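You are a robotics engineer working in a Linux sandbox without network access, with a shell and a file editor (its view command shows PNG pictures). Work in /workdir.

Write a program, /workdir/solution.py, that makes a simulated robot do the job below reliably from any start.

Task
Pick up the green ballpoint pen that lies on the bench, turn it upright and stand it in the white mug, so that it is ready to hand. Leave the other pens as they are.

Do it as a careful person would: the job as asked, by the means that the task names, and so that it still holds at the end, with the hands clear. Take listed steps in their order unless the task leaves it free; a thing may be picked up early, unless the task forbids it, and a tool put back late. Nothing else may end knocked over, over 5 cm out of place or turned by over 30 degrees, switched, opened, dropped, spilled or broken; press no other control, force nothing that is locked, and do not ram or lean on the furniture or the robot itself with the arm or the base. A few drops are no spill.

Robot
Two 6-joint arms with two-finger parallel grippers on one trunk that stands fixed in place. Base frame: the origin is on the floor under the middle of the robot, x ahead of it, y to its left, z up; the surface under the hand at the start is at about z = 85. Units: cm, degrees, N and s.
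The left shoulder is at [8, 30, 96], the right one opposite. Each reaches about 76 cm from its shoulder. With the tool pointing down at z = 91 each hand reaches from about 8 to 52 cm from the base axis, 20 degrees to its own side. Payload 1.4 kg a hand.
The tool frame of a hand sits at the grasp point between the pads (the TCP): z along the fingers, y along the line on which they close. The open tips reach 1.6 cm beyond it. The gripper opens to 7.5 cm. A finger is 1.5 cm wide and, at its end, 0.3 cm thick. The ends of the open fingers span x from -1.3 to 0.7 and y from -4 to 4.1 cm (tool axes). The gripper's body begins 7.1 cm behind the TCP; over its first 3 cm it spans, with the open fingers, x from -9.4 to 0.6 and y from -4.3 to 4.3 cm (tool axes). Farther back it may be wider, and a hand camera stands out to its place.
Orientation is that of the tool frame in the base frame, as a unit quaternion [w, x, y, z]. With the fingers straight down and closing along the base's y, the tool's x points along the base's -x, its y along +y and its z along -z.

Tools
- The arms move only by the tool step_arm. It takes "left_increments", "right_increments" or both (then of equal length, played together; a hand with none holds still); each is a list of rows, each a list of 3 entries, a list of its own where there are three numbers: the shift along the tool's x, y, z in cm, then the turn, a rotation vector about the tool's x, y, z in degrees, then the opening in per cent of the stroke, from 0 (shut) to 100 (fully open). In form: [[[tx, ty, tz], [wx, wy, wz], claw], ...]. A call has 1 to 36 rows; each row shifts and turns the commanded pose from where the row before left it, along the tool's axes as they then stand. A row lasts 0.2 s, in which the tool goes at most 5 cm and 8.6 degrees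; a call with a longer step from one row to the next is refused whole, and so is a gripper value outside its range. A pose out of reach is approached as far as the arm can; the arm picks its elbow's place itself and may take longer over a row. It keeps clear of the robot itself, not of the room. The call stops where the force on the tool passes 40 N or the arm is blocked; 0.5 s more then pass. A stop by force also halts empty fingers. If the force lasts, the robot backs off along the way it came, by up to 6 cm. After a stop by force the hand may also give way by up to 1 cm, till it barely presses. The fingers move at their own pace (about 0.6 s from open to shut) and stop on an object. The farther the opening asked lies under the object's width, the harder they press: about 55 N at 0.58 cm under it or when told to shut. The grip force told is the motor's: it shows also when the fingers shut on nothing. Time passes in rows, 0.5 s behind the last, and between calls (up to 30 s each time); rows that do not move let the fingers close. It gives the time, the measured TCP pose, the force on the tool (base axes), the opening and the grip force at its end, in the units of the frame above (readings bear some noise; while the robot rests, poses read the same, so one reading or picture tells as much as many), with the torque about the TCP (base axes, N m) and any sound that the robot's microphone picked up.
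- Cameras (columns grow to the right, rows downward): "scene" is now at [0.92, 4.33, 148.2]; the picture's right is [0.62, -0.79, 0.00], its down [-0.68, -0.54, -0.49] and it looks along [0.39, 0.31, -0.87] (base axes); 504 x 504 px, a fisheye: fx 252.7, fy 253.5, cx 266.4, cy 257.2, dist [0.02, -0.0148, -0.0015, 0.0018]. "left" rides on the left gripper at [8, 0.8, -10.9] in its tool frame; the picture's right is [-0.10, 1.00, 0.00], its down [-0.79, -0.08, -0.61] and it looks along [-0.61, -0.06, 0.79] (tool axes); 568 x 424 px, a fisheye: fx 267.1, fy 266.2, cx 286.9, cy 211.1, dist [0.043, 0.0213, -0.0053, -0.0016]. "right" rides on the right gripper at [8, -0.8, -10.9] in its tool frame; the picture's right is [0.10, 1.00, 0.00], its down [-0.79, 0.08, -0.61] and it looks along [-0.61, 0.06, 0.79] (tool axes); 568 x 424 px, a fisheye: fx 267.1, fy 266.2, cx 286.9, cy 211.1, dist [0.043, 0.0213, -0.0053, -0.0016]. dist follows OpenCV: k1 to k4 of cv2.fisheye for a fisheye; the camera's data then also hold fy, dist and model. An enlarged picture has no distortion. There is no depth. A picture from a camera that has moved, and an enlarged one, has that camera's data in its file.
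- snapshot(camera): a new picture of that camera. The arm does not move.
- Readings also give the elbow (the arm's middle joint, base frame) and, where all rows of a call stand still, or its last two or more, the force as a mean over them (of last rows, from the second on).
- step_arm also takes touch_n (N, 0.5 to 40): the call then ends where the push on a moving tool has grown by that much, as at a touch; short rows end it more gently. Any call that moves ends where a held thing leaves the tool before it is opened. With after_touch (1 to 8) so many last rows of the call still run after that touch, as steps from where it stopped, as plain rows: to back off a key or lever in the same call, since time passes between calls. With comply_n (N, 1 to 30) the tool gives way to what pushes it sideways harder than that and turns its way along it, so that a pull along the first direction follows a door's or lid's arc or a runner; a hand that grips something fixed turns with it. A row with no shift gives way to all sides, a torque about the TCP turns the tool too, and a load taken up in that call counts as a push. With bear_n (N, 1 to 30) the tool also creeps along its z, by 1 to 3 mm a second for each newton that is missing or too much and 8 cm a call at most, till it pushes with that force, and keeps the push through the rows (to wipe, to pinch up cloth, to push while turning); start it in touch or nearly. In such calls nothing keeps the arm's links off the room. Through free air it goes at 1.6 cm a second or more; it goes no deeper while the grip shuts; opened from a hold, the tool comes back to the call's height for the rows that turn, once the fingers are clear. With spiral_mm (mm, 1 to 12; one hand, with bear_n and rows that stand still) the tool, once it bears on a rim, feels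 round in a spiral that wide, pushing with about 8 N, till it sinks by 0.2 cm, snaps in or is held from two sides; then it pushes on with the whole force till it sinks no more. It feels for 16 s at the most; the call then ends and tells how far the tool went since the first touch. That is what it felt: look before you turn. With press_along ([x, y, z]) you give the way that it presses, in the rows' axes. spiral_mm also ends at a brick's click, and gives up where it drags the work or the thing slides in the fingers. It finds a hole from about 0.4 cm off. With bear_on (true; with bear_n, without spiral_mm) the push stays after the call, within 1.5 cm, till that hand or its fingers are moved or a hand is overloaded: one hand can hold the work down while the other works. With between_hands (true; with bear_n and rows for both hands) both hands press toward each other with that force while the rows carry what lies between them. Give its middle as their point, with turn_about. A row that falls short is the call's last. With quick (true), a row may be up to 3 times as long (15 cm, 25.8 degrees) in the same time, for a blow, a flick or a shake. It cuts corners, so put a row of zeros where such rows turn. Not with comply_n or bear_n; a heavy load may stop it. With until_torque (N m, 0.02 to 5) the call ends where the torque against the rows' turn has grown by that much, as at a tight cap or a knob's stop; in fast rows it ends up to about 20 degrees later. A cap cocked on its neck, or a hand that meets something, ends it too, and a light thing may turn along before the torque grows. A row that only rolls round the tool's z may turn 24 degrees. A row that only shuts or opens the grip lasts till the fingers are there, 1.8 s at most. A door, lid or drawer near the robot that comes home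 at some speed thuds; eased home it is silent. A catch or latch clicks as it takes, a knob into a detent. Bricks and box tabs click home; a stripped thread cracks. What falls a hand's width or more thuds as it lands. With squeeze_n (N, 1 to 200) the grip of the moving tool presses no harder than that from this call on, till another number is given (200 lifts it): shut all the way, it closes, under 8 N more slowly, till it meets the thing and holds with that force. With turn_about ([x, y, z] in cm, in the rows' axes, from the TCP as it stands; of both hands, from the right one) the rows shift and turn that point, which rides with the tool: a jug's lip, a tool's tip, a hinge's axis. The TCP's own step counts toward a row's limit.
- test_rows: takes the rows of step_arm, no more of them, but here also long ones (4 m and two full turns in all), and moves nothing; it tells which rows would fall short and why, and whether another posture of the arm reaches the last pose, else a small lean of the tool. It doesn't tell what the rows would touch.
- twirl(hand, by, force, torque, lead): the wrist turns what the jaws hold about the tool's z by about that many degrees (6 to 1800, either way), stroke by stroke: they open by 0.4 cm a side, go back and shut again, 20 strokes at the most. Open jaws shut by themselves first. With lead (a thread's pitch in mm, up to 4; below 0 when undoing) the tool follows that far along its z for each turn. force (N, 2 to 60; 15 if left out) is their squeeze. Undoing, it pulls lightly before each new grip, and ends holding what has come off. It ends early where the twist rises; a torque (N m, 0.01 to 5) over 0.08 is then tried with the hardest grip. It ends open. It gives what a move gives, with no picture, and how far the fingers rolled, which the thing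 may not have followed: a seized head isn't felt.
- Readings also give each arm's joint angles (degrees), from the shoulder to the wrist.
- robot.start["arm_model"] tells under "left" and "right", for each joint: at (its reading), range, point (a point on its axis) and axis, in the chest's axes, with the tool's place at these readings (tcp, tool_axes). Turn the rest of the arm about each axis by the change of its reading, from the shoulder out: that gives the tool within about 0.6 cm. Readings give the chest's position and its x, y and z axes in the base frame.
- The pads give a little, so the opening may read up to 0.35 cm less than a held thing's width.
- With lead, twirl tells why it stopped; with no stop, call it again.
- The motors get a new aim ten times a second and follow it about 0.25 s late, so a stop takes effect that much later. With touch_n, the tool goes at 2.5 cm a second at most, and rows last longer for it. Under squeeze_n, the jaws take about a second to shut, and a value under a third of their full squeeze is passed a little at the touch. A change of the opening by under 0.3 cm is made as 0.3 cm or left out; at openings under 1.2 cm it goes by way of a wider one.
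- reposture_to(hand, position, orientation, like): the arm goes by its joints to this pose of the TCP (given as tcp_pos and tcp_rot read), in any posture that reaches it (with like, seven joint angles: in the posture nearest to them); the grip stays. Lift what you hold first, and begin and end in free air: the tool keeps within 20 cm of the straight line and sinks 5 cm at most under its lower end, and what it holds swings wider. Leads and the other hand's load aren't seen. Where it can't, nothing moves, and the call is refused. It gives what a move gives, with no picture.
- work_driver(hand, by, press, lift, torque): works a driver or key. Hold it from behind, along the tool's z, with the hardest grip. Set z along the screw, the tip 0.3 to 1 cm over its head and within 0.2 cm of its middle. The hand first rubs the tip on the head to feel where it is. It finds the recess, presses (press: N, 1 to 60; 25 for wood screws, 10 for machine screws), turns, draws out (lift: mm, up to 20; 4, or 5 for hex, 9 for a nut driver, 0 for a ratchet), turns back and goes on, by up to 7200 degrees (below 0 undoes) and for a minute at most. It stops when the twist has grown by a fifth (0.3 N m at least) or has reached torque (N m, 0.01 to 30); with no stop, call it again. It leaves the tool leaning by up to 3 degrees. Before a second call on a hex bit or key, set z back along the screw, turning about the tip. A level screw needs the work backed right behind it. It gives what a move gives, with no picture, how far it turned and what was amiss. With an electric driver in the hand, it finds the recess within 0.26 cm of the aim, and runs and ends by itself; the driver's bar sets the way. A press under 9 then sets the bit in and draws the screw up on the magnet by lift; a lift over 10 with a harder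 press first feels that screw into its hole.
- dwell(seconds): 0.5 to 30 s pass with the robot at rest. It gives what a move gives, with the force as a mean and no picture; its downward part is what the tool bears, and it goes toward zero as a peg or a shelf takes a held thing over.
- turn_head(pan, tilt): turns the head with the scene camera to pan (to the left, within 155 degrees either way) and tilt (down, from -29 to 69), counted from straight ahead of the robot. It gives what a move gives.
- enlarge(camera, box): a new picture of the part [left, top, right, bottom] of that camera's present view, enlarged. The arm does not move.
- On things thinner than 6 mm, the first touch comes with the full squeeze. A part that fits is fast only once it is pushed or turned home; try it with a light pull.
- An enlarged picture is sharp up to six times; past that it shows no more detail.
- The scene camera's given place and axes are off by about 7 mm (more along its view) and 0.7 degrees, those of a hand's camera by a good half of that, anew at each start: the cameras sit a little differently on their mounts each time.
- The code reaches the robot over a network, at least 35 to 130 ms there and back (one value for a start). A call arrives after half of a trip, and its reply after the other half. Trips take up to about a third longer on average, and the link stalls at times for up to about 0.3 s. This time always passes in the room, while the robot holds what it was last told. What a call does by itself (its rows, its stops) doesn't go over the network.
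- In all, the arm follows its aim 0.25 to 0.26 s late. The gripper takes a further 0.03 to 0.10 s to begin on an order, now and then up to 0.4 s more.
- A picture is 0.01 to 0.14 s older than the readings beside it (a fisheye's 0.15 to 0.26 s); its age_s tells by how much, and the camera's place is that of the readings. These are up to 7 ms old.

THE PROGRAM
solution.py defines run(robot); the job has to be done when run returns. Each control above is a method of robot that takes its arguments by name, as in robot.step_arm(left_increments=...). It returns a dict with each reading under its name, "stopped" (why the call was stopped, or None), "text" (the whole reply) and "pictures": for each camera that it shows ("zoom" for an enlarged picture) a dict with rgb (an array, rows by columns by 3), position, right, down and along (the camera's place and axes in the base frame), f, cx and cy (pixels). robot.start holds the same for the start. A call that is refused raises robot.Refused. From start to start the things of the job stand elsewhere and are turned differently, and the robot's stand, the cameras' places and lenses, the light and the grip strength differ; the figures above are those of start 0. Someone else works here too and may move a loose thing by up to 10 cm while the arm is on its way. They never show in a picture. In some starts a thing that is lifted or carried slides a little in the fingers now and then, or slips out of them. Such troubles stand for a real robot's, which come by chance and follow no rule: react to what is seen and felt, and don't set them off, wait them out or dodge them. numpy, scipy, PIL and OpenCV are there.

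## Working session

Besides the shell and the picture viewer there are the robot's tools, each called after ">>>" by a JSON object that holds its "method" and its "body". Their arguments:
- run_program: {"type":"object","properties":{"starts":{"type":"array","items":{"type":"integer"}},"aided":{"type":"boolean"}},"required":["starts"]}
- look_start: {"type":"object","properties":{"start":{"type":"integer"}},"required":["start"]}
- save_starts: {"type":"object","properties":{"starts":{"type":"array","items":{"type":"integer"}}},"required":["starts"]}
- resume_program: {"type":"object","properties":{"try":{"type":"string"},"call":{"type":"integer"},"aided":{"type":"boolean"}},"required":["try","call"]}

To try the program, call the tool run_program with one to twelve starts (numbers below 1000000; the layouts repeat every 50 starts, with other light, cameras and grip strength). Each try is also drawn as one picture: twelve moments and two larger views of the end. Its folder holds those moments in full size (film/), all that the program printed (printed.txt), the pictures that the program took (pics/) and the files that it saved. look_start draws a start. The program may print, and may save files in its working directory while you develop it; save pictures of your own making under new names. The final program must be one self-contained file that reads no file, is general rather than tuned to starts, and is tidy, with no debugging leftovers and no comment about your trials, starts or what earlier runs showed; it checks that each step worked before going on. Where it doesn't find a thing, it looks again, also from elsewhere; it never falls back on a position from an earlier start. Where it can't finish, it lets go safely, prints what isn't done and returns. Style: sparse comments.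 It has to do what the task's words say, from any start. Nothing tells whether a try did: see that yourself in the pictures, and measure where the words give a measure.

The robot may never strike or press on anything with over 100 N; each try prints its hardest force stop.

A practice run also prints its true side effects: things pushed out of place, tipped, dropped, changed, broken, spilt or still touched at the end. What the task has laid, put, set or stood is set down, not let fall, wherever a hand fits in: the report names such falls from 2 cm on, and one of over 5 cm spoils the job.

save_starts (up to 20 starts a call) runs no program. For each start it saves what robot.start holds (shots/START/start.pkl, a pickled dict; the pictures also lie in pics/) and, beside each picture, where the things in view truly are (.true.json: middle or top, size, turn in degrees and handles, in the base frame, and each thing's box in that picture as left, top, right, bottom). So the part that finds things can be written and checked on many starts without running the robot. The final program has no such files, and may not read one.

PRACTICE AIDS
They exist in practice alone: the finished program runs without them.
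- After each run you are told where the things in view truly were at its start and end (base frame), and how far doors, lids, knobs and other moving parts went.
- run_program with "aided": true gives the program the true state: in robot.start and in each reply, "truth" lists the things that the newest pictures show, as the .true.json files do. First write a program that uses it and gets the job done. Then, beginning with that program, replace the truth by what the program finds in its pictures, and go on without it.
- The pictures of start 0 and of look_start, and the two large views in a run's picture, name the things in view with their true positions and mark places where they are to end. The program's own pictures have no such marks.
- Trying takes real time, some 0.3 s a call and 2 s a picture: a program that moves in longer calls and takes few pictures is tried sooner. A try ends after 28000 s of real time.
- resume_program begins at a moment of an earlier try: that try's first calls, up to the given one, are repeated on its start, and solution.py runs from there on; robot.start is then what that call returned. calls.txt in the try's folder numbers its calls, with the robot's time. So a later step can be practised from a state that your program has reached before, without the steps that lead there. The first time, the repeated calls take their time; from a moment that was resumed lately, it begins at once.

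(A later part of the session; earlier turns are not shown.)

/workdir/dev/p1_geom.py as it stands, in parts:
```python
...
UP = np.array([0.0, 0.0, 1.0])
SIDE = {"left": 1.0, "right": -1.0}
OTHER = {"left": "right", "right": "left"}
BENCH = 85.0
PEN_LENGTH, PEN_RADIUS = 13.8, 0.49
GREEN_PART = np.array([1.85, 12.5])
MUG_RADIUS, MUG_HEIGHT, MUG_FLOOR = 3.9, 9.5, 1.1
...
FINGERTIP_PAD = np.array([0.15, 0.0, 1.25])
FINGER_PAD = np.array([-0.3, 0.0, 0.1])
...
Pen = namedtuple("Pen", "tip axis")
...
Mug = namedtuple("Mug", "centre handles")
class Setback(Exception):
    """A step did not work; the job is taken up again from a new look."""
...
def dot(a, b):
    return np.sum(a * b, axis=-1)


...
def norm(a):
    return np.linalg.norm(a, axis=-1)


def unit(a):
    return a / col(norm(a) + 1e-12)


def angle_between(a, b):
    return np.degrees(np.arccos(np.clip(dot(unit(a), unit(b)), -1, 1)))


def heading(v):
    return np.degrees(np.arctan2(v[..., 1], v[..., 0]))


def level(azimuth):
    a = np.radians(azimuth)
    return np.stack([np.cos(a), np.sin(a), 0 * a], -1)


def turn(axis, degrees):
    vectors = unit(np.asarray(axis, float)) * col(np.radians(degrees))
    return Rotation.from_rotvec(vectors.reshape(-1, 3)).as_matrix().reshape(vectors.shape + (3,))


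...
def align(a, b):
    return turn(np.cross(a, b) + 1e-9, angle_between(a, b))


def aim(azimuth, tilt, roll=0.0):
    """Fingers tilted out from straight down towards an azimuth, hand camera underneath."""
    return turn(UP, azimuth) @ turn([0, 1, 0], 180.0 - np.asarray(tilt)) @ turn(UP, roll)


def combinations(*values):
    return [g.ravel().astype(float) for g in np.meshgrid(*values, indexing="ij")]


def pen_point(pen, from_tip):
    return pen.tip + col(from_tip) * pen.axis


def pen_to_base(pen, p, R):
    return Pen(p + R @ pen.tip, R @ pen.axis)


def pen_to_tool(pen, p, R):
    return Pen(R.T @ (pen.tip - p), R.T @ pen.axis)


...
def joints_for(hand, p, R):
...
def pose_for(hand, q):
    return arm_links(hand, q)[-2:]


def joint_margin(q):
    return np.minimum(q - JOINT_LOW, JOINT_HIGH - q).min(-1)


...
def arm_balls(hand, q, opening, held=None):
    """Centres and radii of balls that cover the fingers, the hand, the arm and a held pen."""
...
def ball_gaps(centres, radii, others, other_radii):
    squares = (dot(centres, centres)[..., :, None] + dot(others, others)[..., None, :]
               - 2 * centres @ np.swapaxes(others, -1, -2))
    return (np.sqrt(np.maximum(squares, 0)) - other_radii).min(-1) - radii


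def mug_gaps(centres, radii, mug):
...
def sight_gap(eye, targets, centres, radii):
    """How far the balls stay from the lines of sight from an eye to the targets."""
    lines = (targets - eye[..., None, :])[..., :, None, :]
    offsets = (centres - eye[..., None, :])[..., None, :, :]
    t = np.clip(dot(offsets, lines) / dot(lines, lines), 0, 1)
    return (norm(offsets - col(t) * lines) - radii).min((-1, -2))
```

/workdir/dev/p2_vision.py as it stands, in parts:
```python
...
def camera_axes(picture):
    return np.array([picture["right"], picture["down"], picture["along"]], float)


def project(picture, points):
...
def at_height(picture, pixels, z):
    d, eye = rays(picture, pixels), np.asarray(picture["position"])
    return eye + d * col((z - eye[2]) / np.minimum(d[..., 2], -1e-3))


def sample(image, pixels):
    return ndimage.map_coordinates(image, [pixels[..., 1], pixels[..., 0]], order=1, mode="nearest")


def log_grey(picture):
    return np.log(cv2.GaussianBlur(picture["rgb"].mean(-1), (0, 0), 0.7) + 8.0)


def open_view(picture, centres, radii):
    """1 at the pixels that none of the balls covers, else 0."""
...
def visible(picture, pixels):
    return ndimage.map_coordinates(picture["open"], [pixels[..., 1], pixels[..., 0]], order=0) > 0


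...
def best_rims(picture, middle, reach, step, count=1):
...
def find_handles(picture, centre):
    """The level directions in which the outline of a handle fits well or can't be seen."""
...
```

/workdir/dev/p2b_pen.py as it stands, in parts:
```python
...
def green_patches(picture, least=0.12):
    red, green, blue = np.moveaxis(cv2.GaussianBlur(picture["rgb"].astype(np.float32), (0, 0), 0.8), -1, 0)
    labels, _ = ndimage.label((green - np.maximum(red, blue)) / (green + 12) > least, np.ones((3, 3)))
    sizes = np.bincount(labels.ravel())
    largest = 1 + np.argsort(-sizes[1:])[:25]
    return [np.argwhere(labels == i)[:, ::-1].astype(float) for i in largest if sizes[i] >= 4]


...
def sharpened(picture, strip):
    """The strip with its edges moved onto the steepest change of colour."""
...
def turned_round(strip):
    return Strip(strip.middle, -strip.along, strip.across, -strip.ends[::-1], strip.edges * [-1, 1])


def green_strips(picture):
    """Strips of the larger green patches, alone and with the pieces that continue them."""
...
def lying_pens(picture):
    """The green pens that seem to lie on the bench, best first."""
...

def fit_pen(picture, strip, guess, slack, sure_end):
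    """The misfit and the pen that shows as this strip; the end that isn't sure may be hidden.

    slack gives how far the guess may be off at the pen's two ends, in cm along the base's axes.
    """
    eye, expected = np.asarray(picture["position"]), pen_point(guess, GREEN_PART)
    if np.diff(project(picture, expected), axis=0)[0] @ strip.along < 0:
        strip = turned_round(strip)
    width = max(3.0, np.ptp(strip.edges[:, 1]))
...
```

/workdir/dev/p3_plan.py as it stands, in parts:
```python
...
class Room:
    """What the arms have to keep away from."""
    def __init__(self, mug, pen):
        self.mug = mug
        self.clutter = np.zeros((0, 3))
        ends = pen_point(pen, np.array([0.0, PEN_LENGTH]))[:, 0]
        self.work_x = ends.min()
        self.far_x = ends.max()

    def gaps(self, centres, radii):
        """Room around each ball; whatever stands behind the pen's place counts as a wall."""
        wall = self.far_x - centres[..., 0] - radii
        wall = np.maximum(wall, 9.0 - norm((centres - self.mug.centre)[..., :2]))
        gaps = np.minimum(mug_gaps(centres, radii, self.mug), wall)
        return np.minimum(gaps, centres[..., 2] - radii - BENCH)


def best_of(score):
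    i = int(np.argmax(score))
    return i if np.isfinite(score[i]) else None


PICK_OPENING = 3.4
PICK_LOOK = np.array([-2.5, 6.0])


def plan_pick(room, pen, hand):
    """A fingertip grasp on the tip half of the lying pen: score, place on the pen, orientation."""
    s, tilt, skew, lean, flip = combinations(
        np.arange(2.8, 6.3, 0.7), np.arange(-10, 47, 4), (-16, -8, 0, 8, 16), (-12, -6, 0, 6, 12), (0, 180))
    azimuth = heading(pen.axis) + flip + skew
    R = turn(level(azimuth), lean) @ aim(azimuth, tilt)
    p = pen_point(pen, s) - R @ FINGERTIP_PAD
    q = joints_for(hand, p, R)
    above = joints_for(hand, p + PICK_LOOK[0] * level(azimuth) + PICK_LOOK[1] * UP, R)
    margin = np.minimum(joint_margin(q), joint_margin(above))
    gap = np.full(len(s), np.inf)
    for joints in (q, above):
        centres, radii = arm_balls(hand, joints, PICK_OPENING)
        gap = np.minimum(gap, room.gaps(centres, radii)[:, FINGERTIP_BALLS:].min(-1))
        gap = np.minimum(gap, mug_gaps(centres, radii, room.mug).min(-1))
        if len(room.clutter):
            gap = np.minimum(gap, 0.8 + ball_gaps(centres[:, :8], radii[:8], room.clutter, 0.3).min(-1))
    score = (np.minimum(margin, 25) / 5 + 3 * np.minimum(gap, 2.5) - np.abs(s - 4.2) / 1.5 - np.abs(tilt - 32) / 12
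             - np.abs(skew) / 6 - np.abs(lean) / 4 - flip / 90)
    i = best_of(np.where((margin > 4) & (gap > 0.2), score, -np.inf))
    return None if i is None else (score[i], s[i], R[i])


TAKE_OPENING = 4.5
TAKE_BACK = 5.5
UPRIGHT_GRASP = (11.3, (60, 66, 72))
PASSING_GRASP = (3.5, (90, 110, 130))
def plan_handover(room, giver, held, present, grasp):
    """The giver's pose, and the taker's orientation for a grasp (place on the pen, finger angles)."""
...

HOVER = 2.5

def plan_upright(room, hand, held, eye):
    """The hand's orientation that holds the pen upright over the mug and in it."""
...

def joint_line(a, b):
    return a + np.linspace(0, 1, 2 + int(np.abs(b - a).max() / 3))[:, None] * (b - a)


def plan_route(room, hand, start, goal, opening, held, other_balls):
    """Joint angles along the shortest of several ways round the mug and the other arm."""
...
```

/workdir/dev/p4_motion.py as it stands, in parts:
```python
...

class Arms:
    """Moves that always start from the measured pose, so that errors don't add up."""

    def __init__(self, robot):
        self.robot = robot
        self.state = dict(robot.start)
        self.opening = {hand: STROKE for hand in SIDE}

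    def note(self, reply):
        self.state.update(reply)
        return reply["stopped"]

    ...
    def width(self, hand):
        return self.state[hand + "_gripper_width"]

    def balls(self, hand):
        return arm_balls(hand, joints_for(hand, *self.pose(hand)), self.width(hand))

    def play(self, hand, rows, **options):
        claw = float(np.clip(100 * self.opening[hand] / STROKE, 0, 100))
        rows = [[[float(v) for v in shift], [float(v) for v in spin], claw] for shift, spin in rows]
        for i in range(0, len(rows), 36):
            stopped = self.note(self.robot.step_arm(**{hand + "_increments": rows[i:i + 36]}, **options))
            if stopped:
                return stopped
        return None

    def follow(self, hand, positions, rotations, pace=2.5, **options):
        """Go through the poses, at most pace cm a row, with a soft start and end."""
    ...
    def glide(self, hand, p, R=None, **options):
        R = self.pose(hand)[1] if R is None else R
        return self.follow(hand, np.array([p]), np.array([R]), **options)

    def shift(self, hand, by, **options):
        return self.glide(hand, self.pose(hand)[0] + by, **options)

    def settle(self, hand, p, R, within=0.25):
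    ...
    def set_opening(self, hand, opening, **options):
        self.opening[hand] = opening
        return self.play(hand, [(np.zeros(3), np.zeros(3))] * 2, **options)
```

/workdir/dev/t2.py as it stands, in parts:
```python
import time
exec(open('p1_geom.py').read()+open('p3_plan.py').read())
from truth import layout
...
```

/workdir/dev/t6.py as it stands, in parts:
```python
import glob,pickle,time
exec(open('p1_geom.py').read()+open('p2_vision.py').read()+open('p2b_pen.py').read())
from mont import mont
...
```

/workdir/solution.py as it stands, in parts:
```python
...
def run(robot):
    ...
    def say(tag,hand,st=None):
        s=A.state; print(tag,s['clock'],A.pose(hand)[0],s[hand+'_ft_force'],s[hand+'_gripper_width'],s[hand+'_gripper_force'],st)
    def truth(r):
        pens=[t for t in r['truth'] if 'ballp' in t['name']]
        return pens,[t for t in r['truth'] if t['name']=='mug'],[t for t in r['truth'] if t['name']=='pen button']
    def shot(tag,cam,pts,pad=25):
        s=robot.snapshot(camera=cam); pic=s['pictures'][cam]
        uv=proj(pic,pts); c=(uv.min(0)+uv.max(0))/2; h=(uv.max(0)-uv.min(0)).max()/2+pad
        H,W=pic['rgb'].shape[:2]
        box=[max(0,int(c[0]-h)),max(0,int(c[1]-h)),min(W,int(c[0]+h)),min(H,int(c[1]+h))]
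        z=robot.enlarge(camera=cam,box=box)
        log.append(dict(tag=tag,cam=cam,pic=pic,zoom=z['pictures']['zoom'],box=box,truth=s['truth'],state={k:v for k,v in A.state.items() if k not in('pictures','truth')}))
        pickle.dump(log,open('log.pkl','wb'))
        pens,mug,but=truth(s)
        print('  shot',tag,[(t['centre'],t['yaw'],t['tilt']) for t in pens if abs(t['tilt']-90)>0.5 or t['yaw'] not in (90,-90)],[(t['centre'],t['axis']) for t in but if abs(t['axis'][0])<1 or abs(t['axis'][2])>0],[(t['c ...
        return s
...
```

```bash
cd /workdir/dev; python - <<'E'
s=open('p2b_pen.py').read()
a=s.index("def fit_pen(")
s=s[:a]+'''def softened(misfit):
    return np.sqrt(2 * np.log1p(misfit ** 2 / 2))


def fit_pen(picture, strip, guess, slack, swing, sure_end):
    """The misfit and the pen that shows as this strip; the end that isn't sure may be hidden.

    The guess may be off by about slack (cm) in place and swing (a share of 1) in direction.
    """
    eye, expected = np.asarray(picture["position"]), pen_point(guess, GREEN_PART)
    if np.diff(project(picture, expected), axis=0)[0] @ strip.along < 0:
        strip = turned_round(strip)
    width = max(3.0, np.ptp(strip.edges[:, 1]))

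    def model(v):
        axis = unit(guess.axis + v[3:6])
        return Pen(expected.mean(0) + v[:3] - GREEN_PART.mean() * axis, axis)

    def misfits(v):
        pen = model(v)
        centres = pen_point(pen, GREEN_PART)
        side = unit(np.cross(pen.axis, eye - pen.tip))
        t = (project(picture, centres + PEN_RADIUS * np.cross(side, pen.axis)) - strip.middle) @ strip.along
        unseen = (t - strip.ends) * [-1, 1] / (0.1 * width + 1)
        unseen[1 - sure_end] = min(unseen[1 - sure_end], softened(unseen[1 - sure_end]))
        corners = project(picture, centres + (1 + v[6]) * PEN_RADIUS * np.array([[side], [-side]])) - strip.middle
        t, w = corners @ strip.along, np.sort(corners @ strip.across, axis=0)
        off = w - strip.edges[:, :1] * t - strip.edges[:, 1:]
        blur = 0.02 * width + 0.6 + 0.03 * np.maximum(np.abs(t.mean(0)) - np.ptp(strip.ends) / 2, 0)
        return np.r_[unseen, off.mean(0) / blur, (off[1] - off[0]) / blur, v[:3] / slack, v[3:6] / swing, v[6] / 0.03]

    fit = optimize.least_squares(misfits, np.zeros(7), x_scale=[1, 1, 1, 0.1, 0.1, 0.1, 0.05], max_nfev=60)
    return 2 * fit.cost, model(fit.x)


def locate_pen(picture, guess, slack, swing, sure_end=0):
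    fits = [fit_pen(picture, sharpened(picture, strip), guess, slack, swing, sure_end)
            for strip in green_strips(picture) if np.ptp(strip.ends) > 2 * np.ptp(strip.edges[:, 1])]
    misfit, pen = min(fits, key=lambda entry: entry[0], default=(np.inf, None))
    return pen if misfit < 35 else None


def green_in_mug(picture, mug):
    """The area of green, in square cm, that shows within the mug's rim."""
    pixels = np.vstack(green_patches(picture, 0.08) + [np.zeros((0, 2))])
    rim = mug.centre + MUG_HEIGHT * UP
    inside = norm(at_height(picture, pixels, rim[2]) - rim) < MUG_RADIUS - 0.2
    return inside.sum() * ((rim - picture["position"]) @ picture["along"] / picture["f"]) ** 2


def find_clutter(picture, points):
    """Those of the points on the bench that show something dark, or no bench at all."""
    pixels = project(picture, points)
    grey, seen = sample(log_grey(picture), pixels), visible(picture, pixels)
    return points[seen & (grey < np.percentile(grey, 70) - 0.85)]


class Eyes:
    def __init__(self, robot, arms):
        self.robot, self.arms = robot, arms
        self.mounts = {}
        self.scene_error = np.zeros(3)

    def turn_head(self, pan):
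        self.arms.note(self.robot.turn_head(pan=pan, tilt=48))
        self.mounts.pop("scene", None)

    def view(self, camera):
        """The lens and the present place of a camera."""
        p, R = self.arms.pose(camera) if camera in SIDE else (np.zeros(3), np.eye(3))
        if camera not in self.mounts:
            picture = self.robot.snapshot(camera=camera)["pictures"][camera]
            self.mounts[camera] = picture, R.T @ (picture["position"] - p), camera_axes(picture) @ R
        picture, place, axes = self.mounts[camera]
        right, down, along = axes @ R.T
        return self.corrected(camera, dict(picture, position=p + R @ place, right=right, down=down, along=along))

    def corrected(self, camera, picture):
        return dict(picture, position=picture["position"] - self.scene_error * (camera == "scene"))

    def look(self, camera, points, margin):
        """An enlarged picture of the points and so many cm around them."""
        view = self.view(camera)
        around = margin * np.vstack([camera_axes(view)[:2], -camera_axes(view)[:2]])
        size = np.array(view["rgb"].shape[1::-1])
        pixels = np.clip(project(view, (points[:, None] + around).reshape(-1, 3)), 0, size)
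        half = np.clip(np.ptp(pixels, axis=0).max() / 2, 42, size.min() / 2)
        middle = np.clip((pixels.min(0) + pixels.max(0)) / 2, half, size - half)
        box = [int(v) for v in (*(middle - half), *(middle + half))]
        picture = self.corrected(camera, self.robot.enlarge(camera=camera, box=box)["pictures"]["zoom"])
        picture["open"] = np.minimum(*(open_view(picture, *self.arms.balls(hand)) for hand in SIDE))
        return picture
'''
open('p2b_pen.py','w').write(s)

s=open('p3_plan.py').read()
s=s.replace('''PICK_OPENING = 3.4
PICK_LOOK = np.array([-2.5, 6.0])


def plan_pick(room, pen, hand):
    """A fingertip grasp on the tip half of the lying pen: score, place on the pen, orientation."""
    s, tilt, skew, lean, flip = combinations(
        np.arange(2.8, 6.3, 0.7), np''','''PICK_OPENING = 3.4
TIP_HALF = np.arange(2.8, 6.3, 0.7)
BUTTON_HALF = np.arange(8.2, 11.1, 0.7)


def above_grasp(p, R):
    return p + 5.0 * UP - 2.5 * R[..., 2]


def plan_pick(room, pen, hand, places):
    """A fingertip grasp on the lying pen: score, place on the pen, orientation."""
    s, tilt, skew, lean, flip = combinations(
        places, np''')
s=s.replace("above = joints_for(hand, p + PICK_LOOK[0] * level(azimuth) + PICK_LOOK[1] * UP, R)","above = joints_for(hand, above_grasp(p, R), R)")
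s=s.replace("np.abs(s - 4.2) / 1.5","np.abs(s - places[2]) / 1.5")
s=s.replace('''        if len(room.clutter):
            gap = np.minimum(gap, 0.8 + ball_gaps(centres[:, :8], radii[:8], room.clutter, 0.3).min(-1))
''','''        if len(beside):
            gap = np.minimum(gap, 0.8 + ball_gaps(centres[:, :8], radii[:8], beside, 0.3).min(-1))
''')
s=s.replace('''    gap = np.full(len(s), np.inf)
''','''    gap = np.full(len(s), np.inf)
    distance = distance_to_pen(pen, room.clutter)
    beside = room.clutter[(distance > 1.3) & (distance < 6.0)]
''')
s=s.replace("HOVER = 2.5","HOVER = 4.5")
s=s.replace('''def joint_line(a, b):''','''def plan_lay(room, hand, held):
    """A pose in which the held pen lies level on a free part of the bench."""
    azimuth, back, y = combinations(np.arange(-180, 180, 10), (0, 3, 6), np.arange(-30, 31, 4))
    R = aim(azimuth, np.degrees(np.arctan(-held.axis[2] / held.axis[0])))
    p = np.stack([room.work_x - back, y, np.full(len(y), BENCH + 1.0)], -1) - R @ pen_point(held, PEN_LENGTH / 2)
    q = joints_for(hand, p, R)
    margin = np.minimum(joint_margin(q), joint_margin(joints_for(hand, p + 6 * UP, R)))
    centres, radii = arm_balls(hand, q, PICK_OPENING, held)
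    gap = room.gaps(centres + 2 * UP, radii).min(-1)
    if len(room.clutter):
        gap = np.minimum(gap, ball_gaps(centres[:, :, :][:, -1:], radii[-1:], room.clutter, 0.3).min(-1))
    score = np.minimum(margin, 25) / 5 + np.minimum(gap, 5.0) - np.abs(y) / 10 - angle_between(R @ held.axis, level(0)) / 40
    i = best_of(np.where((margin > 5) & (gap > 0.5), score, -np.inf))
    return None if i is None else (p[i], R[i])


def joint_line(a, b):''')
s=s.replace('''    gap = room.gaps(centres + 2 * UP, radii).min(-1)
    if len(room.clutter):
        gap = np.minimum(gap, ball_gaps(centres[:, :, :][:, -1:], radii[-1:], room.clutter, 0.3).min(-1))
''','''    gap = room.gaps(centres + 6 * UP, radii).min(-1)
    gap = np.minimum(gap, mug_gaps(centres, radii, room.mug).min(-1))
    if len(room.clutter):
        lying = p[:, None] + pen_point(held, np.linspace(0, PEN_LENGTH, 5)) @ np.swapaxes(R, -1, -2)
        gap = np.minimum(gap, ball_gaps(lying, 2.0, room.clutter[::3], 0.5).min(-1))
''')
open('p3_plan.py','w').write(s)

s=open('p1_geom.py').read()
s=s.replace('''def pen_to_base(''','''def place_on_pen(pen, points):
    return dot(points - pen.tip, pen.axis)


def distance_to_pen(pen, points):
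    return norm(points - pen_point(pen, np.clip(place_on_pen(pen, points), 0, PEN_LENGTH)))


def pen_ends(pen):
    return pen_point(pen, np.array([0.0, PEN_LENGTH]))


def pen_to_base(''')
open('p1_geom.py','w').write(s)
s=open('p3_plan.py').read()
s=s.replace("pen_point(pen, np.array([0.0, PEN_LENGTH]))[:, 0]","pen_ends(pen)[:, 0]")
open('p3_plan.py','w').write(s)
E
cat > p5_job.py <<'E'


# ---------------------------------------------------------------- the job

SEARCH_MIDDLE, SEARCH_REACH = np.array([55.0, 0.0, BENCH]), np.array([25.0, 42.0])
SEARCH_CORNERS = SEARCH_MIDDLE + np.array([[-19, -42, 0], [-19, 42, 0], [23, -42, 10], [23, 42, 10]])
USUAL_HOLD = Pen(FINGER_PAD + UPRIGHT_GRASP[0] * aim(0, 66).T @ -UP, aim(0, 66).T @ UP)


def between_pads(held):
    """A pen in the tool's axes, moved into the plane in which the fingers meet."""
    return Pen(held.tip * [1, 0, 1], unit(held.axis * [1, 0, 1]))


class Job:
    def __init__(self, robot):
        self.arms = Arms(robot)
        self.eyes = Eyes(robot, self.arms)
        self.room = None
        self.held = {}

    # ------------------------------------------------------------ looking

    def find_mug_near(self, camera, centre):
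        picture = self.eyes.look(camera, centre + np.array([[0, 0, 2], [0, 0, 8]]), 10.0)
        centre, _ = best_rims(picture, centre, 2.4, 0.15)[0]
        centre, score = best_rims(picture, centre, 0.2, 0.04)[0]
        return Mug(centre, find_handles(picture, centre)) if score > 0.6 else None

    def find_mug(self, camera):
        picture = self.eyes.look(camera, SEARCH_CORNERS, 0.0)
        for centre, score in best_rims(picture, SEARCH_MIDDLE, SEARCH_REACH, 0.3, count=3):
            mug = self.find_mug_near(camera, centre) if score > 0.4 else None
            if mug is not None:
                return mug
        return None

    def find_pen(self, camera):
        picture = self.eyes.look(camera, SEARCH_CORNERS, 0.0)
        places = [at_height(picture, patch.mean(0), BENCH + 1.0) for patch in green_patches(picture, 0.04)]
        places = [p for p in places if np.all(np.abs(p - SEARCH_MIDDLE)[:2] < SEARCH_REACH + 4)]
        for place in places[:4]:
            for pen in lying_pens(self.eyes.look(camera, place[None], 12.0)):
                if distance_to_pen(pen, place) < 4.0:
                    return pen
        return None

    def search(self, find, name):
        """Look with the head, then from the sides with the cameras of the free hands."""
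        for pan in (0, 15):
            self.eyes.turn_head(pan)
            found = find("scene")
            if found is not None:
                return found
        for hand in SIDE:
            if hand not in self.held:
                p, R = self.arms.pose(hand)
                self.arms.glide(hand, p + 6 * UP, aim(-40 * SIDE[hand], 15))
                found = find(hand)
                self.arms.glide(hand, p, R)
                if found is not None:
                    return found
        raise Setback(f"the {name} is nowhere to be seen")

    def mug_stayed(self):
        """Whether the mug stands where it stood, as far as the arms let it be seen."""
        known = self.room.mug
        mug = self.find_mug_near("scene", known.centre)
        if mug is not None and norm(mug.centre - known.centre) < 1.0:
            self.room.mug = known._replace(centre=mug.centre)
            return True
        mug = mug or self.find_mug("scene")
        if mug is not None:
            self.room.mug = mug
            return False
        rim = known.centre + MUG_HEIGHT * UP + MUG_RADIUS * level(np.arange(0, 360, 20))
        eye = self.eyes.view("scene")["position"]
        hidden = [min(sight_gap(eye, point[None], *self.arms.balls(hand)) for hand in SIDE) < 0.5 for point in rim]
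        if np.mean(hidden) < 0.3:
            raise Setback("the mug has gone from its place")
        return True

    def see_pen(self, camera, guess, slack, swing, sure_end=0):
        picture = self.eyes.look(camera, pen_ends(guess), 1.0 + np.max(slack))
        return locate_pen(picture, guess, slack, swing, sure_end)

    def pen_in(self, hand):
        return pen_to_base(self.held[hand], *self.arms.pose(hand))

    def see_held(self, hand):
        """Measure anew how the pen sits in the hand; tells how far its tip has shifted."""
        before = self.held[hand]
        pen = self.see_pen(hand, self.pen_in(hand), 1.0, 0.1) or self.see_pen(hand, self.pen_in(hand), 4.0, 0.5)
        if pen is not None:
            self.held[hand] = between_pads(pen_to_tool(pen, *self.arms.pose(hand)))
        return norm(self.held[hand].tip - before.tip)

    def pen_stands_in_mug(self):
        mug = self.room.mug
        return green_in_mug(self.eyes.look("scene", mug.centre[None] + MUG_HEIGHT * UP, 8.0), mug) > 0.5

    # ------------------------------------------------------------ moving

    def check(self, stopped=None):
        for hand in list(self.held):
            if self.arms.width(hand) < 0.4:
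                del self.held[hand]
                raise Setback("the pen slipped out of the fingers")
        if stopped:
            raise Setback(f"a move was stopped ({stopped})")

    def move(self, hand, p, R):
        self.check(self.arms.settle(hand, p, R))

    def travel(self, hand, p, R):
        opening = max(self.arms.opening[hand], self.arms.width(hand))
        route = plan_route(self.room, hand, self.arms.pose(hand), (p, R), opening,
                           self.held.get(hand), self.arms.balls(OTHER[hand]))
        if route is None:
            raise Setback(f"no free way for the {hand} arm")
        self.check(self.arms.follow(hand, *pose_for(hand, route[1:]), pace=3.0))
        self.move(hand, p, R)

    def back_off(self, hand, back, up=0.0):
        p, R = self.arms.pose(hand)
        self.move(hand, p - back * R[:, 2] + up * UP, R)

    def park(self, hand):
        """Out of the head's view of the work; a held pen is kept over the bench."""
        if hand in self.held:
            p, R = np.array([self.room.work_x - 2, 33 * SIDE[hand], BENCH + 25]), aim(0, 55)
        else:
            p, R = np.array([36, 36 * SIDE[hand], BENCH + 18]), aim(0, 30)
        now, facing = self.arms.pose(hand)
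        if self.room is None:
            raised = np.r_[now[:2], max(now[2], BENCH + 14)]
            self.check(self.arms.follow(hand, np.array([raised, p]), np.array([facing, R])))
        elif norm(now - p) > 3:
            self.travel(hand, p, R)

    def touch_down(self, hand):
        """Sink with a light push until something bears the hand."""
        for _ in range(3):
            p, R = self.arms.pose(hand)
            self.check(self.arms.play(hand, [STILL] * 10, bear_n=2, press_along=(R.T @ -UP).tolist()))
            if p[2] - self.arms.pose(hand)[0][2] < 2.3:
                return
        raise Setback("nothing was felt under the hand")

    def grip(self, hand, pen):
        self.arms.set_opening(hand, 0.0)
        if not 0.55 < self.arms.width(hand) < 1.7:
            return False
        self.held[hand] = between_pads(pen_to_tool(pen, *self.arms.pose(hand)))
        return True

    def release(self, hand, back, up=0.0):
        self.held.pop(hand, None)
        self.arms.set_opening(hand, PICK_OPENING)
        self.back_off(hand, back, up)

    # ------------------------------------------------------------ steps

    def upright_pose(self, hand, held):
        return plan_upright(self.room, hand, held, self.eyes.view("scene")["position"])

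    def choose_pick(self, pen):
        plans = []
        for hand in SIDE:
            for places, last, cost in ((TIP_HALF, OTHER[hand], 0), (BUTTON_HALF, hand, 5)):
                plan = plan_pick(self.room, pen, hand, places)
                if plan is not None and self.upright_pose(last, USUAL_HOLD) is not None:
                    plans.append((plan[0] - cost, hand, *plan[1:]))
        if not plans:
            raise Setback("no hand can get at the pen")
        return max(plans, key=lambda plan: plan[0])[1:]

    def pick_up(self, pen):
        hand, place, planned = self.choose_pick(pen)
        first = pen

        def grasp():
            R = turn(UP, heading(pen.axis) - heading(first.axis)) @ planned
            return pen_point(pen, place) - R @ FINGERTIP_PAD, R

        def seen_again(reach):
            seen = self.see_pen(hand, pen, np.array([reach, reach, 1.0]), np.array([0.15, 0.15, 0.08]))
            if seen is None or distance_to_pen(seen, pen_point(pen, place)) > 1.5 * reach \
                    or angle_between(seen.axis, first.axis) > 15:
                raise Setback("the pen is not where it lay")
            return seen

        self.arms.opening[hand] = PICK_OPENING
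        p, R = grasp()
        self.travel(hand, above_grasp(p, R), R)
        pen = seen_again(2.0)
        if not self.mug_stayed():
            raise Setback("the mug has been moved")
        self.allow_for((pen_point(first, place) - pen_point(pen, place)) * [1, 1, 0])

        for _ in range(3):
            p, R = grasp()
            self.move(hand, p + 2.0 * UP, R)
            pen = seen_again(1.0)
            p, R = grasp()
            self.move(hand, p + 1.8 * UP, R)
            self.touch_down(hand)
            pen = seen_again(1.0)
            miss = pen_point(pen_to_tool(pen, *self.arms.pose(hand)), place) - FINGERTIP_PAD
            if abs(miss[1]) < 0.9 and norm(miss) < 1.8 and self.grip(hand, pen):
                p, R = self.arms.pose(hand)
                self.move(hand, p + [-2.0, 0.0, 4.0], R)
                return
            self.release(hand, 0.0, 3.0)
        raise Setback("the fingers did not get hold of the pen")

    def allow_for(self, error):
        """Bring the head's view of the room into line with what a hand has seen."""
        self.eyes.scene_error = self.eyes.scene_error + error
        self.room.shift(-error)

    def pass_on(self, giver, grasp):
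        taker = OTHER[giver]
        plan = plan_handover(self.room, giver, self.held[giver], self.arms.pose(giver)[1], grasp)
        if plan is None:
            return self.lay_down(giver)
        self.travel(giver, *plan[:2])
        first = pen = self.pen_in(giver)

        def pose(back):
            R = align(first.axis, pen.axis) @ plan[2]
            return pen_point(pen, grasp[0]) - R @ FINGER_PAD - back * R[:, 2], R

        sure_end = int(grasp[0] > PEN_LENGTH / 2)
        self.arms.opening[taker] = TAKE_OPENING
        self.travel(taker, *pose(TAKE_BACK))
        pen = self.see_pen(taker, first, 1.5, 0.1, sure_end) or self.see_pen(taker, first, 5.0, 0.5, sure_end)
        if pen is None:
            raise Setback("the offered pen can't be made out")
        if norm(pen_point(pen, grasp[0]) - pen_point(first, grasp[0])) > 3.0 or angle_between(pen.axis, first.axis) > 15:
            self.held[giver] = between_pads(pen_to_tool(pen, *self.arms.pose(giver)))
            raise Setback("the pen has slid in the fingers")

        self.move(taker, *pose(TAKE_BACK - 1.0))
        for _ in range(3):
            self.move(taker, *pose(0.0))
            pen = self.see_pen(taker, pen, 1.0, 0.05, sure_end) or pen
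            if norm(pose(0.0)[0] - self.arms.pose(taker)[0]) < 0.6:
                break
        if not self.grip(taker, pen):
            self.release(taker, TAKE_BACK)
            raise Setback("the other hand missed the pen")
        self.release(giver, 4.0)
        self.park(giver)

    def lay_down(self, hand):
        pose = plan_lay(self.room, hand, self.held[hand])
        if pose is None:
            raise Setback("there is no place to lay the pen down")
        p, R = pose
        self.travel(hand, p + 6 * UP, R)
        self.move(hand, p + 2 * UP, R)
        self.touch_down(hand)
        self.release(hand, 0.0, 6.0)

    def stand_in_mug(self, hand):
        def bring_tip(height, go):
            go(hand, self.room.mug.centre + height * UP - R @ self.held[hand].tip - error, R)

        error = np.zeros(3)
        for _ in range(4):
            R = self.upright_pose(hand, self.held[hand])
            if R is None:
                return
            bring_tip(MUG_HEIGHT + HOVER, self.travel)
            if self.mug_stayed() and self.see_held(hand) < 1.5:
                break
        else:
            raise Setback("the pen does not come to rest over the mug")

        for height in (MUG_HEIGHT + HOVER, MUG_HEIGHT + 2.0):
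            bring_tip(height, self.move)
            pen = self.see_pen("scene", self.pen_in(hand), np.array([1.5, 1.5, 0.2]), 0.05)
            if pen is not None:
                error = (pen.tip - self.pen_in(hand).tip) * [1, 1, 0]
        bring_tip(MUG_HEIGHT + 2.0, self.move)
        if not self.mug_stayed():
            self.back_off(hand, 0.0, HOVER)
            return
        bring_tip(MUG_FLOOR + 1.8, self.move)
        self.touch_down(hand)
        depth = self.room.mug.centre[2] + MUG_HEIGHT - self.pen_in(hand).tip[2]
        if depth < 5.5 or not self.mug_stayed():
            self.back_off(hand, 0.0, depth + HOVER)
            raise Setback("the pen did not reach the bottom of the mug")
        self.release(hand, 7.0, 2.0)

    def carry_on(self):
        """Take the pen a step further, from the hand that holds it."""
        hand, held = next(iter(self.held.items()))
        self.mug_stayed()
        near_tip = place_on_pen(held, FINGER_PAD) < 7.4
        if not near_tip:
            self.see_held(hand)
        if not near_tip and self.upright_pose(hand, self.held[hand]) is not None:
            self.stand_in_mug(hand)
        elif self.upright_pose(OTHER[hand] if near_tip else hand, USUAL_HOLD) is not None:
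            self.pass_on(hand, UPRIGHT_GRASP if near_tip else PASSING_GRASP)
        else:
            self.lay_down(hand)

    def attempt(self):
        """Tells whether the pen stands in the mug; if it doesn't, sets about it."""
        if len(self.held) == 2:
            self.release(next(iter(self.held)), 4.0)
        for hand in sorted(SIDE, key=lambda hand: hand in self.held):
            self.park(hand)
        mug = self.search(self.find_mug, "white mug")
        if self.room is not None:
            self.room.mug = mug
        if not self.held:
            if self.room is not None and self.pen_stands_in_mug():
                return True
            pen = self.search(self.find_pen, "green pen")
            self.room = self.room or Room(mug, pen)
            self.room.clutter = find_clutter(self.eyes.look("scene", SEARCH_CORNERS, 0.0), self.room.bench_points())
            self.pick_up(pen)
        for _ in range(6):
            if self.held:
                self.carry_on()
        return False

    def let_go(self):
        for hand in list(self.held):
            for step in (self.lay_down, self.park):
                try:
                    step(hand)
                except Setback:
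                    pass


def run(robot):
    job, trouble = Job(robot), "it was not seen there"
    for _ in range(10):
        try:
            if job.attempt():
                print("The green pen stands in the white mug.")
                return
        except (Setback, robot.Refused) as setback:
            trouble = setback
            print(f"Starting afresh: {trouble}.")
    job.let_go()
    print(f"Not done: the green pen does not stand in the white mug; {trouble}.")
E
python - <<'E'
s=open('/workdir/dev/p3_plan.py').read()
s=s.replace('''    def gaps(self, centres, radii):''','''    def shift(self, by):
        self.mug = self.mug._replace(centre=self.mug.centre + by)
        self.clutter = self.clutter + by
        self.work_x, self.far_x = self.work_x + by[0], self.far_x + by[0]

    def bench_points(self):
        x, y = combinations(np.arange(self.work_x - 20, self.far_x + 10, 0.5), np.arange(-40, 40, 0.5))
        return np.stack([x, y, np.full(len(x), BENCH + PEN_RADIUS)], -1)

    def gaps(self, centres, radii):''')
open('/workdir/dev/p3_plan.py','w').write(s)
s=open('/workdir/dev/p4_motion.py').read()
s=s.replace("class Arms:","STILL = (np.zeros(3), np.zeros(3))\n\n\nclass Arms:").replace("[(np.zeros(3), np.zeros(3))] * 2","[STILL] * 2")
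open('/workdir/dev/p4_motion.py','w').write(s)
E
cat > debug.py <<'E'


# ================= development harness (not part of the final program)
import pickle, functools, time
np.set_printoptions(precision=2, suppress=True, linewidth=200)
_run = run
LOG, TRACE, LAST = [], [], {}


def _say(*a):
    TRACE.append(" ".join(str(x) for x in a).replace("array", "").replace("np.float64", ""))


def _truth():
    T = LAST.get("truth") or []
    out = {}
    pens = [t for t in T if "ballp" in t["name"] and (abs(t["tilt"] - 90) > 0.5 or t["yaw"] not in (90, -90))]
    if pens:
        c = np.array(pens[0]["centre"])
        b = [t for t in T if t["name"] == "pen button" and abs(norm(np.array(t["centre"]) - c) - 6.9) < .45]
        out["pen"] = (c, unit(np.array(b[0]["centre"]) - c) if b else None)
    for t in T:
        if t["name"] == "mug":
            c = np.array(t["centre"]) - 1.9 * level(t["yaw"]); c[2] -= 4.7
            out["mug"] = (c, t["yaw"])
    return out


class _Proxy:
    def __init__(self, robot):
        self.r = robot
        self.start, self.Refused = robot.start, robot.Refused
        self.n = 0

    def __getattr__(self, name):
        f = getattr(self.r, name)

        def call(**kw):
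            self.n += 1
            reply = f(**kw)
            if "truth" in reply and name == "enlarge":
                LAST["truth"] = reply["truth"]
            if reply.get("stopped"):
                _say("      STOPPED", self.n, reply["stopped"], "|", reply["text"][:400])
            elif name == "step_arm" and "sound" in reply["text"].lower():
                _say("      SOUND", self.n, [l for l in reply["text"].split("\n") if "sound" in l.lower()])
            return reply
        return call


def _show(v):
    if isinstance(v, Pen):
        return "Pen(c %s ax %s)" % (pen_point(v, 6.35), v.axis)
    if isinstance(v, Mug):
        return "Mug(%s %s)" % (v.centre[:2], heading(v.handles)[:4].round())
    if isinstance(v, np.ndarray) and v.shape == (3, 3):
        return "R(z %s y %s)" % (v[:, 2], v[:, 1])
    if isinstance(v, tuple):
        return "(" + ", ".join(_show(x) for x in v) + ")"
    if callable(v):
        return ""
    return str(round(v, 2)) if isinstance(v, float) else str(v)


DEPTH = [0]


def _wrap(name, before=False, truth=None):
    f = getattr(Job, name)

    def g(self, *a, **k):
        pad = "  " * DEPTH[0]
        if before:
            _say(pad + ">", name, *[_show(x) for x in a], "call", self.arms.robot.n, "t", self.arms.state.get("clock"))
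        DEPTH[0] += 1
        try:
            r = f(self, *a, **k)
        except Setback as e:
            _say(pad + "!", name, e)
            raise
        finally:
            DEPTH[0] -= 1
        if name in ("move", "touch_down", "grip", "release"):
            h = a[0]; s = self.arms.state
            _say(pad + name, h, self.arms.pose(h)[0], "err %s" % (self.arms.pose(h)[0] - a[1]) if name == "move" else "", "w", s[h + "_gripper_width"], "F", s[h + "_ft_force"], _show(self.held.get(h, "")) if name == "grip" else "", "call", self.arms.robot.n)
        elif not before:
            _say(pad + name, *[_show(x) for x in a[:2]], "->", _show(r), "| true", _show(_truth().get(truth)) if truth else "", "pic", len(LOG) - 1)
        return r
    setattr(Job, name, g)


for _n in ("attempt", "pick_up", "pass_on", "stand_in_mug", "lay_down", "park", "travel"):
    _wrap(_n, True)
for _n in ("move", "touch_down", "grip", "release", "choose_pick", "see_held", "mug_stayed", "pen_stands_in_mug"):
    _wrap(_n)
_wrap("see_pen", truth="pen"); _wrap("find_pen", truth="pen"); _wrap("find_mug_near", truth="mug")
_look = Eyes.look


def _look2(self, camera, points, margin):
    pic = _look(self, camera, points, margin)
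    small = dict(pic, rgb=cv2.imencode(".png", pic["rgb"])[1], open=cv2.imencode(".png", pic["open"])[1])
    LOG.append(dict(cam=camera, pic=small, truth=LAST.get("truth"), call=self.robot.n,
                    state={k: v for k, v in self.arms.state.items() if k not in ("pictures", "truth", "arm_model")}))
    return pic


Eyes.look = _look2
_locate = locate_pen


def locate_pen(picture, guess, slack, swing, sure_end=0):
    LOG[-1]["locate"] = (tuple(guess), slack, swing, sure_end)
    return _locate(picture, guess, slack, swing, sure_end)


def run(robot):
    try:
        _run(_Proxy(robot))
    finally:
        pickle.dump(LOG, open("log.pkl", "wb"))
        open("trace.txt", "w").write("\n".join(TRACE) + "\n")
E
cat > build.sh <<'E'
#!/bin/bash
cd /workdir/dev
cat p1_geom.py p2_vision.py p2b_pen.py p3_plan.py p4_motion.py p5_job.py > clean.py
if [ "$1" = final ]; then cp clean.py ../solution.py; else cat clean.py debug.py $2 > ../solution.py; fi
python -c "import runpy; runpy.run_path('/workdir/solution.py')" && wc -l ../solution.py
E
chmod +x build.sh; ./build.sh
```

```text
1278 ../solution.py
```

>>> {"method": "run_program", "body": {"starts": [1,4], "aided": true}}

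```text
start 1: the program ran to its end; ended at 81 s after 79 calls; force stops 0; side effects: none; picture: runs/010_start1/film.png
truly, at the start (base frame, cm): blank ballpoint pen middle [60.6, -5.1, 85.8], turned 85.0 degrees; mug middle [54.0, 10.8, 89.7], turned 169.0 degrees; blank ballpoint pen middle [61.3, -19.9, 85.7], turned -90.0 degrees; pen button middle [68.2, -19.9, 85.5], slid to -0.0 (shut 0.0, open 0.5); pen case lid middle [71.8, 26.0, 86.9], turned to -0.0 degrees (shut 0.0, open 100.0); pen case middle [72.0, 26.0, 85.8], turned -90.0 degrees; index card middle [73.0, 45.0, 85.1], turned -86.0 degrees; blank ballpoint pen middle [74.9, 12.6, 86.2], turned -90.0 degrees; top drawer unit drawer middle [67.0, 37.0, 58.8], slid to 0.0 (shut 0.0, open 45.5); blank ballpoint pen middle [74.9, 9.6, 86.2], turned -90.0 degrees; blank ballpoint pen middle [74.9, 6.4, 86.2], turned 90.0 degrees; pen tray middle [75.5, 5.0, 85.5], turned -90.0 degrees; pen case lid middle [83.8, 26.5, 86.9], turned to -0.0 degrees (shut 0.0, open 100.0); pen case middle [84.0, 26.5, 85.8], turned -90.0 degrees
truly, at the end (base frame, cm): blank ballpoint pen middle [58.3, 10.5, 92.0], turned 89.0 degrees; mug middle [54.0, 10.8, 89.7], turned 169.0 degrees; pen button middle [59.5, 11.0, 98.7], slid to -0.0 (shut 0.0, open 0.5); blank ballpoint pen middle [61.3, -19.9, 85.7], turned -90.0 degrees; pen case lid middle [71.8, 26.0, 86.9], turned to -0.0 degrees (shut 0.0, open 100.0); pen case middle [72.0, 26.0, 85.8], turned -90.0 degrees; index card middle [73.0, 45.0, 85.1], turned -86.0 degrees
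truly, parts that move: pen button slides from 0 (shut) to 5 (open) mm: -0 at the start, -0 to -0 on the way, -0 at the end; pen case lid turns from 0 (shut) to 100 (open) degrees: -0 at the start, -0 to -0 on the way, -0 at the end; top drawer unit drawer slides from 0 (shut) to 455 (open) mm: 0 at the start, 0 to 0 on the way, 0 at the end; pen case lid turns from 0 (shut) to 100 (open) degrees: -0 at the start, -0 to -0 on the way, -0 at the end; pen case lid turns from 0 (shut) to 100 (open) degrees: -0 at the start, -0 to -0 on the way, -0 at the end; emergency stop slides from 0 (shut) to 8 (open) mm: 0 at the start, 0 to 0 on the way, 0 at the end; start button slides from 0 (shut) to 5 (open) mm: -0 at the start, -0 to -0 on the way, -0 at the end; program dial turns from -50 (shut) to 50 (open) degrees: 0 at the start, 0 to 0 on the way, 0 at the end
The green pen stands in the white mug.

start 4: the program ran to its end; ended at 195 s after 224 calls; force stops 0; side effects: none; picture: runs/010_start4/film.png
truly, at the start (base frame, cm): blank ballpoint pen middle [60.6, -10.1, 85.8], turned 85.0 degrees; mug middle [54.5, -1.3, 89.7], turned -111.0 degrees; blank ballpoint pen middle [61.3, -24.9, 85.7], turned -90.0 degrees; pen case lid middle [71.8, 21.0, 86.9], turned to -0.0 degrees (shut 0.0, open 100.0); pen case middle [72.0, 21.0, 85.8], turned -90.0 degrees; index card middle [73.0, 40.0, 85.1], turned -86.0 degrees; top drawer unit drawer middle [67.0, 32.0, 58.8], slid to 0.0 (shut 0.0, open 45.5); blank ballpoint pen middle [74.9, 7.6, 86.2], turned -90.0 degrees; blank ballpoint pen middle [74.9, -7.4, 86.2], turned -90.0 degrees; blank ballpoint pen middle [74.9, 4.6, 86.2], turned -90.0 degrees; ink pad middle [76.0, 58.0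, 85.8], turned -90.0 degrees; pen case lid middle [83.8, 21.5, 86.9], turned to -0.0 degrees (shut 0.0, open 100.0); pen case middle [84.0, 21.5, 85.8], turned -90.0 degrees
truly, at the end (base frame, cm): blank ballpoint pen middle [54.7, 0.6, 91.0], turned 75.0 degrees; mug middle [54.5, -1.3, 89.7], turned -111.0 degrees; blank ballpoint pen middle [61.3, -24.9, 85.7], turned -90.0 degrees; pen button middle [51.0, 1.7, 96.6], slid to -0.0 (shut 0.0, open 0.5); pen case lid middle [71.8, 21.0, 86.9], turned to -0.0 degrees (shut 0.0, open 100.0); index card middle [73.0, 40.0, 85.1], turned -86.0 degrees; pen case middle [72.0, 21.0, 85.8], turned -90.0 degrees
truly, parts that move: pen case lid turns from 0 (shut) to 100 (open) degrees: -0 at the start, -0 to -0 on the way, -0 at the end; top drawer unit drawer slides from 0 (shut) to 455 (open) mm: 0 at the start, 0 to 0 on the way, 0 at the end; pen case lid turns from 0 (shut) to 100 (open) degrees: -0 at the start, -0 to -0 on the way, -0 at the end; pen case lid turns from 0 (shut) to 100 (open) degrees: -0 at the start, -0 to -0 on the way, -0 at the end; pen button slides from 0 (shut) to 5 (open) mm: -0 at the start, -0 to -0 on the way, -0 at the end; emergency stop slides from 0 (shut) to 8 (open) mm: 0 at the start, 0 to 0 on the way, 0 at the end; start button slides from 0 (shut) to 5 (open) mm: -0 at the start, -0 to -0 on the way, -0 at the end; program dial turns from -50 (shut) to 50 (open) degrees: 0 at the start, 0 to 0 on the way, 0 at the end
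Starting afresh: the green pen is nowhere to be seen.
Starting afresh: the green pen is nowhere to be seen.
Starting afresh: the green pen is nowhere to be seen.
Starting afresh: the green pen is nowhere to be seen.
Starting afresh: the green pen is nowhere to be seen.
Starting afresh: the green pen is nowhere to be seen.
Starting afresh: the green pen is nowhere to be seen.
Starting afresh: the green pen is nowhere to be seen.
Starting afresh: the green pen is nowhere to be seen.
Not done: the green pen does not stand in the white mug; the green pen is nowhere to be seen.
```

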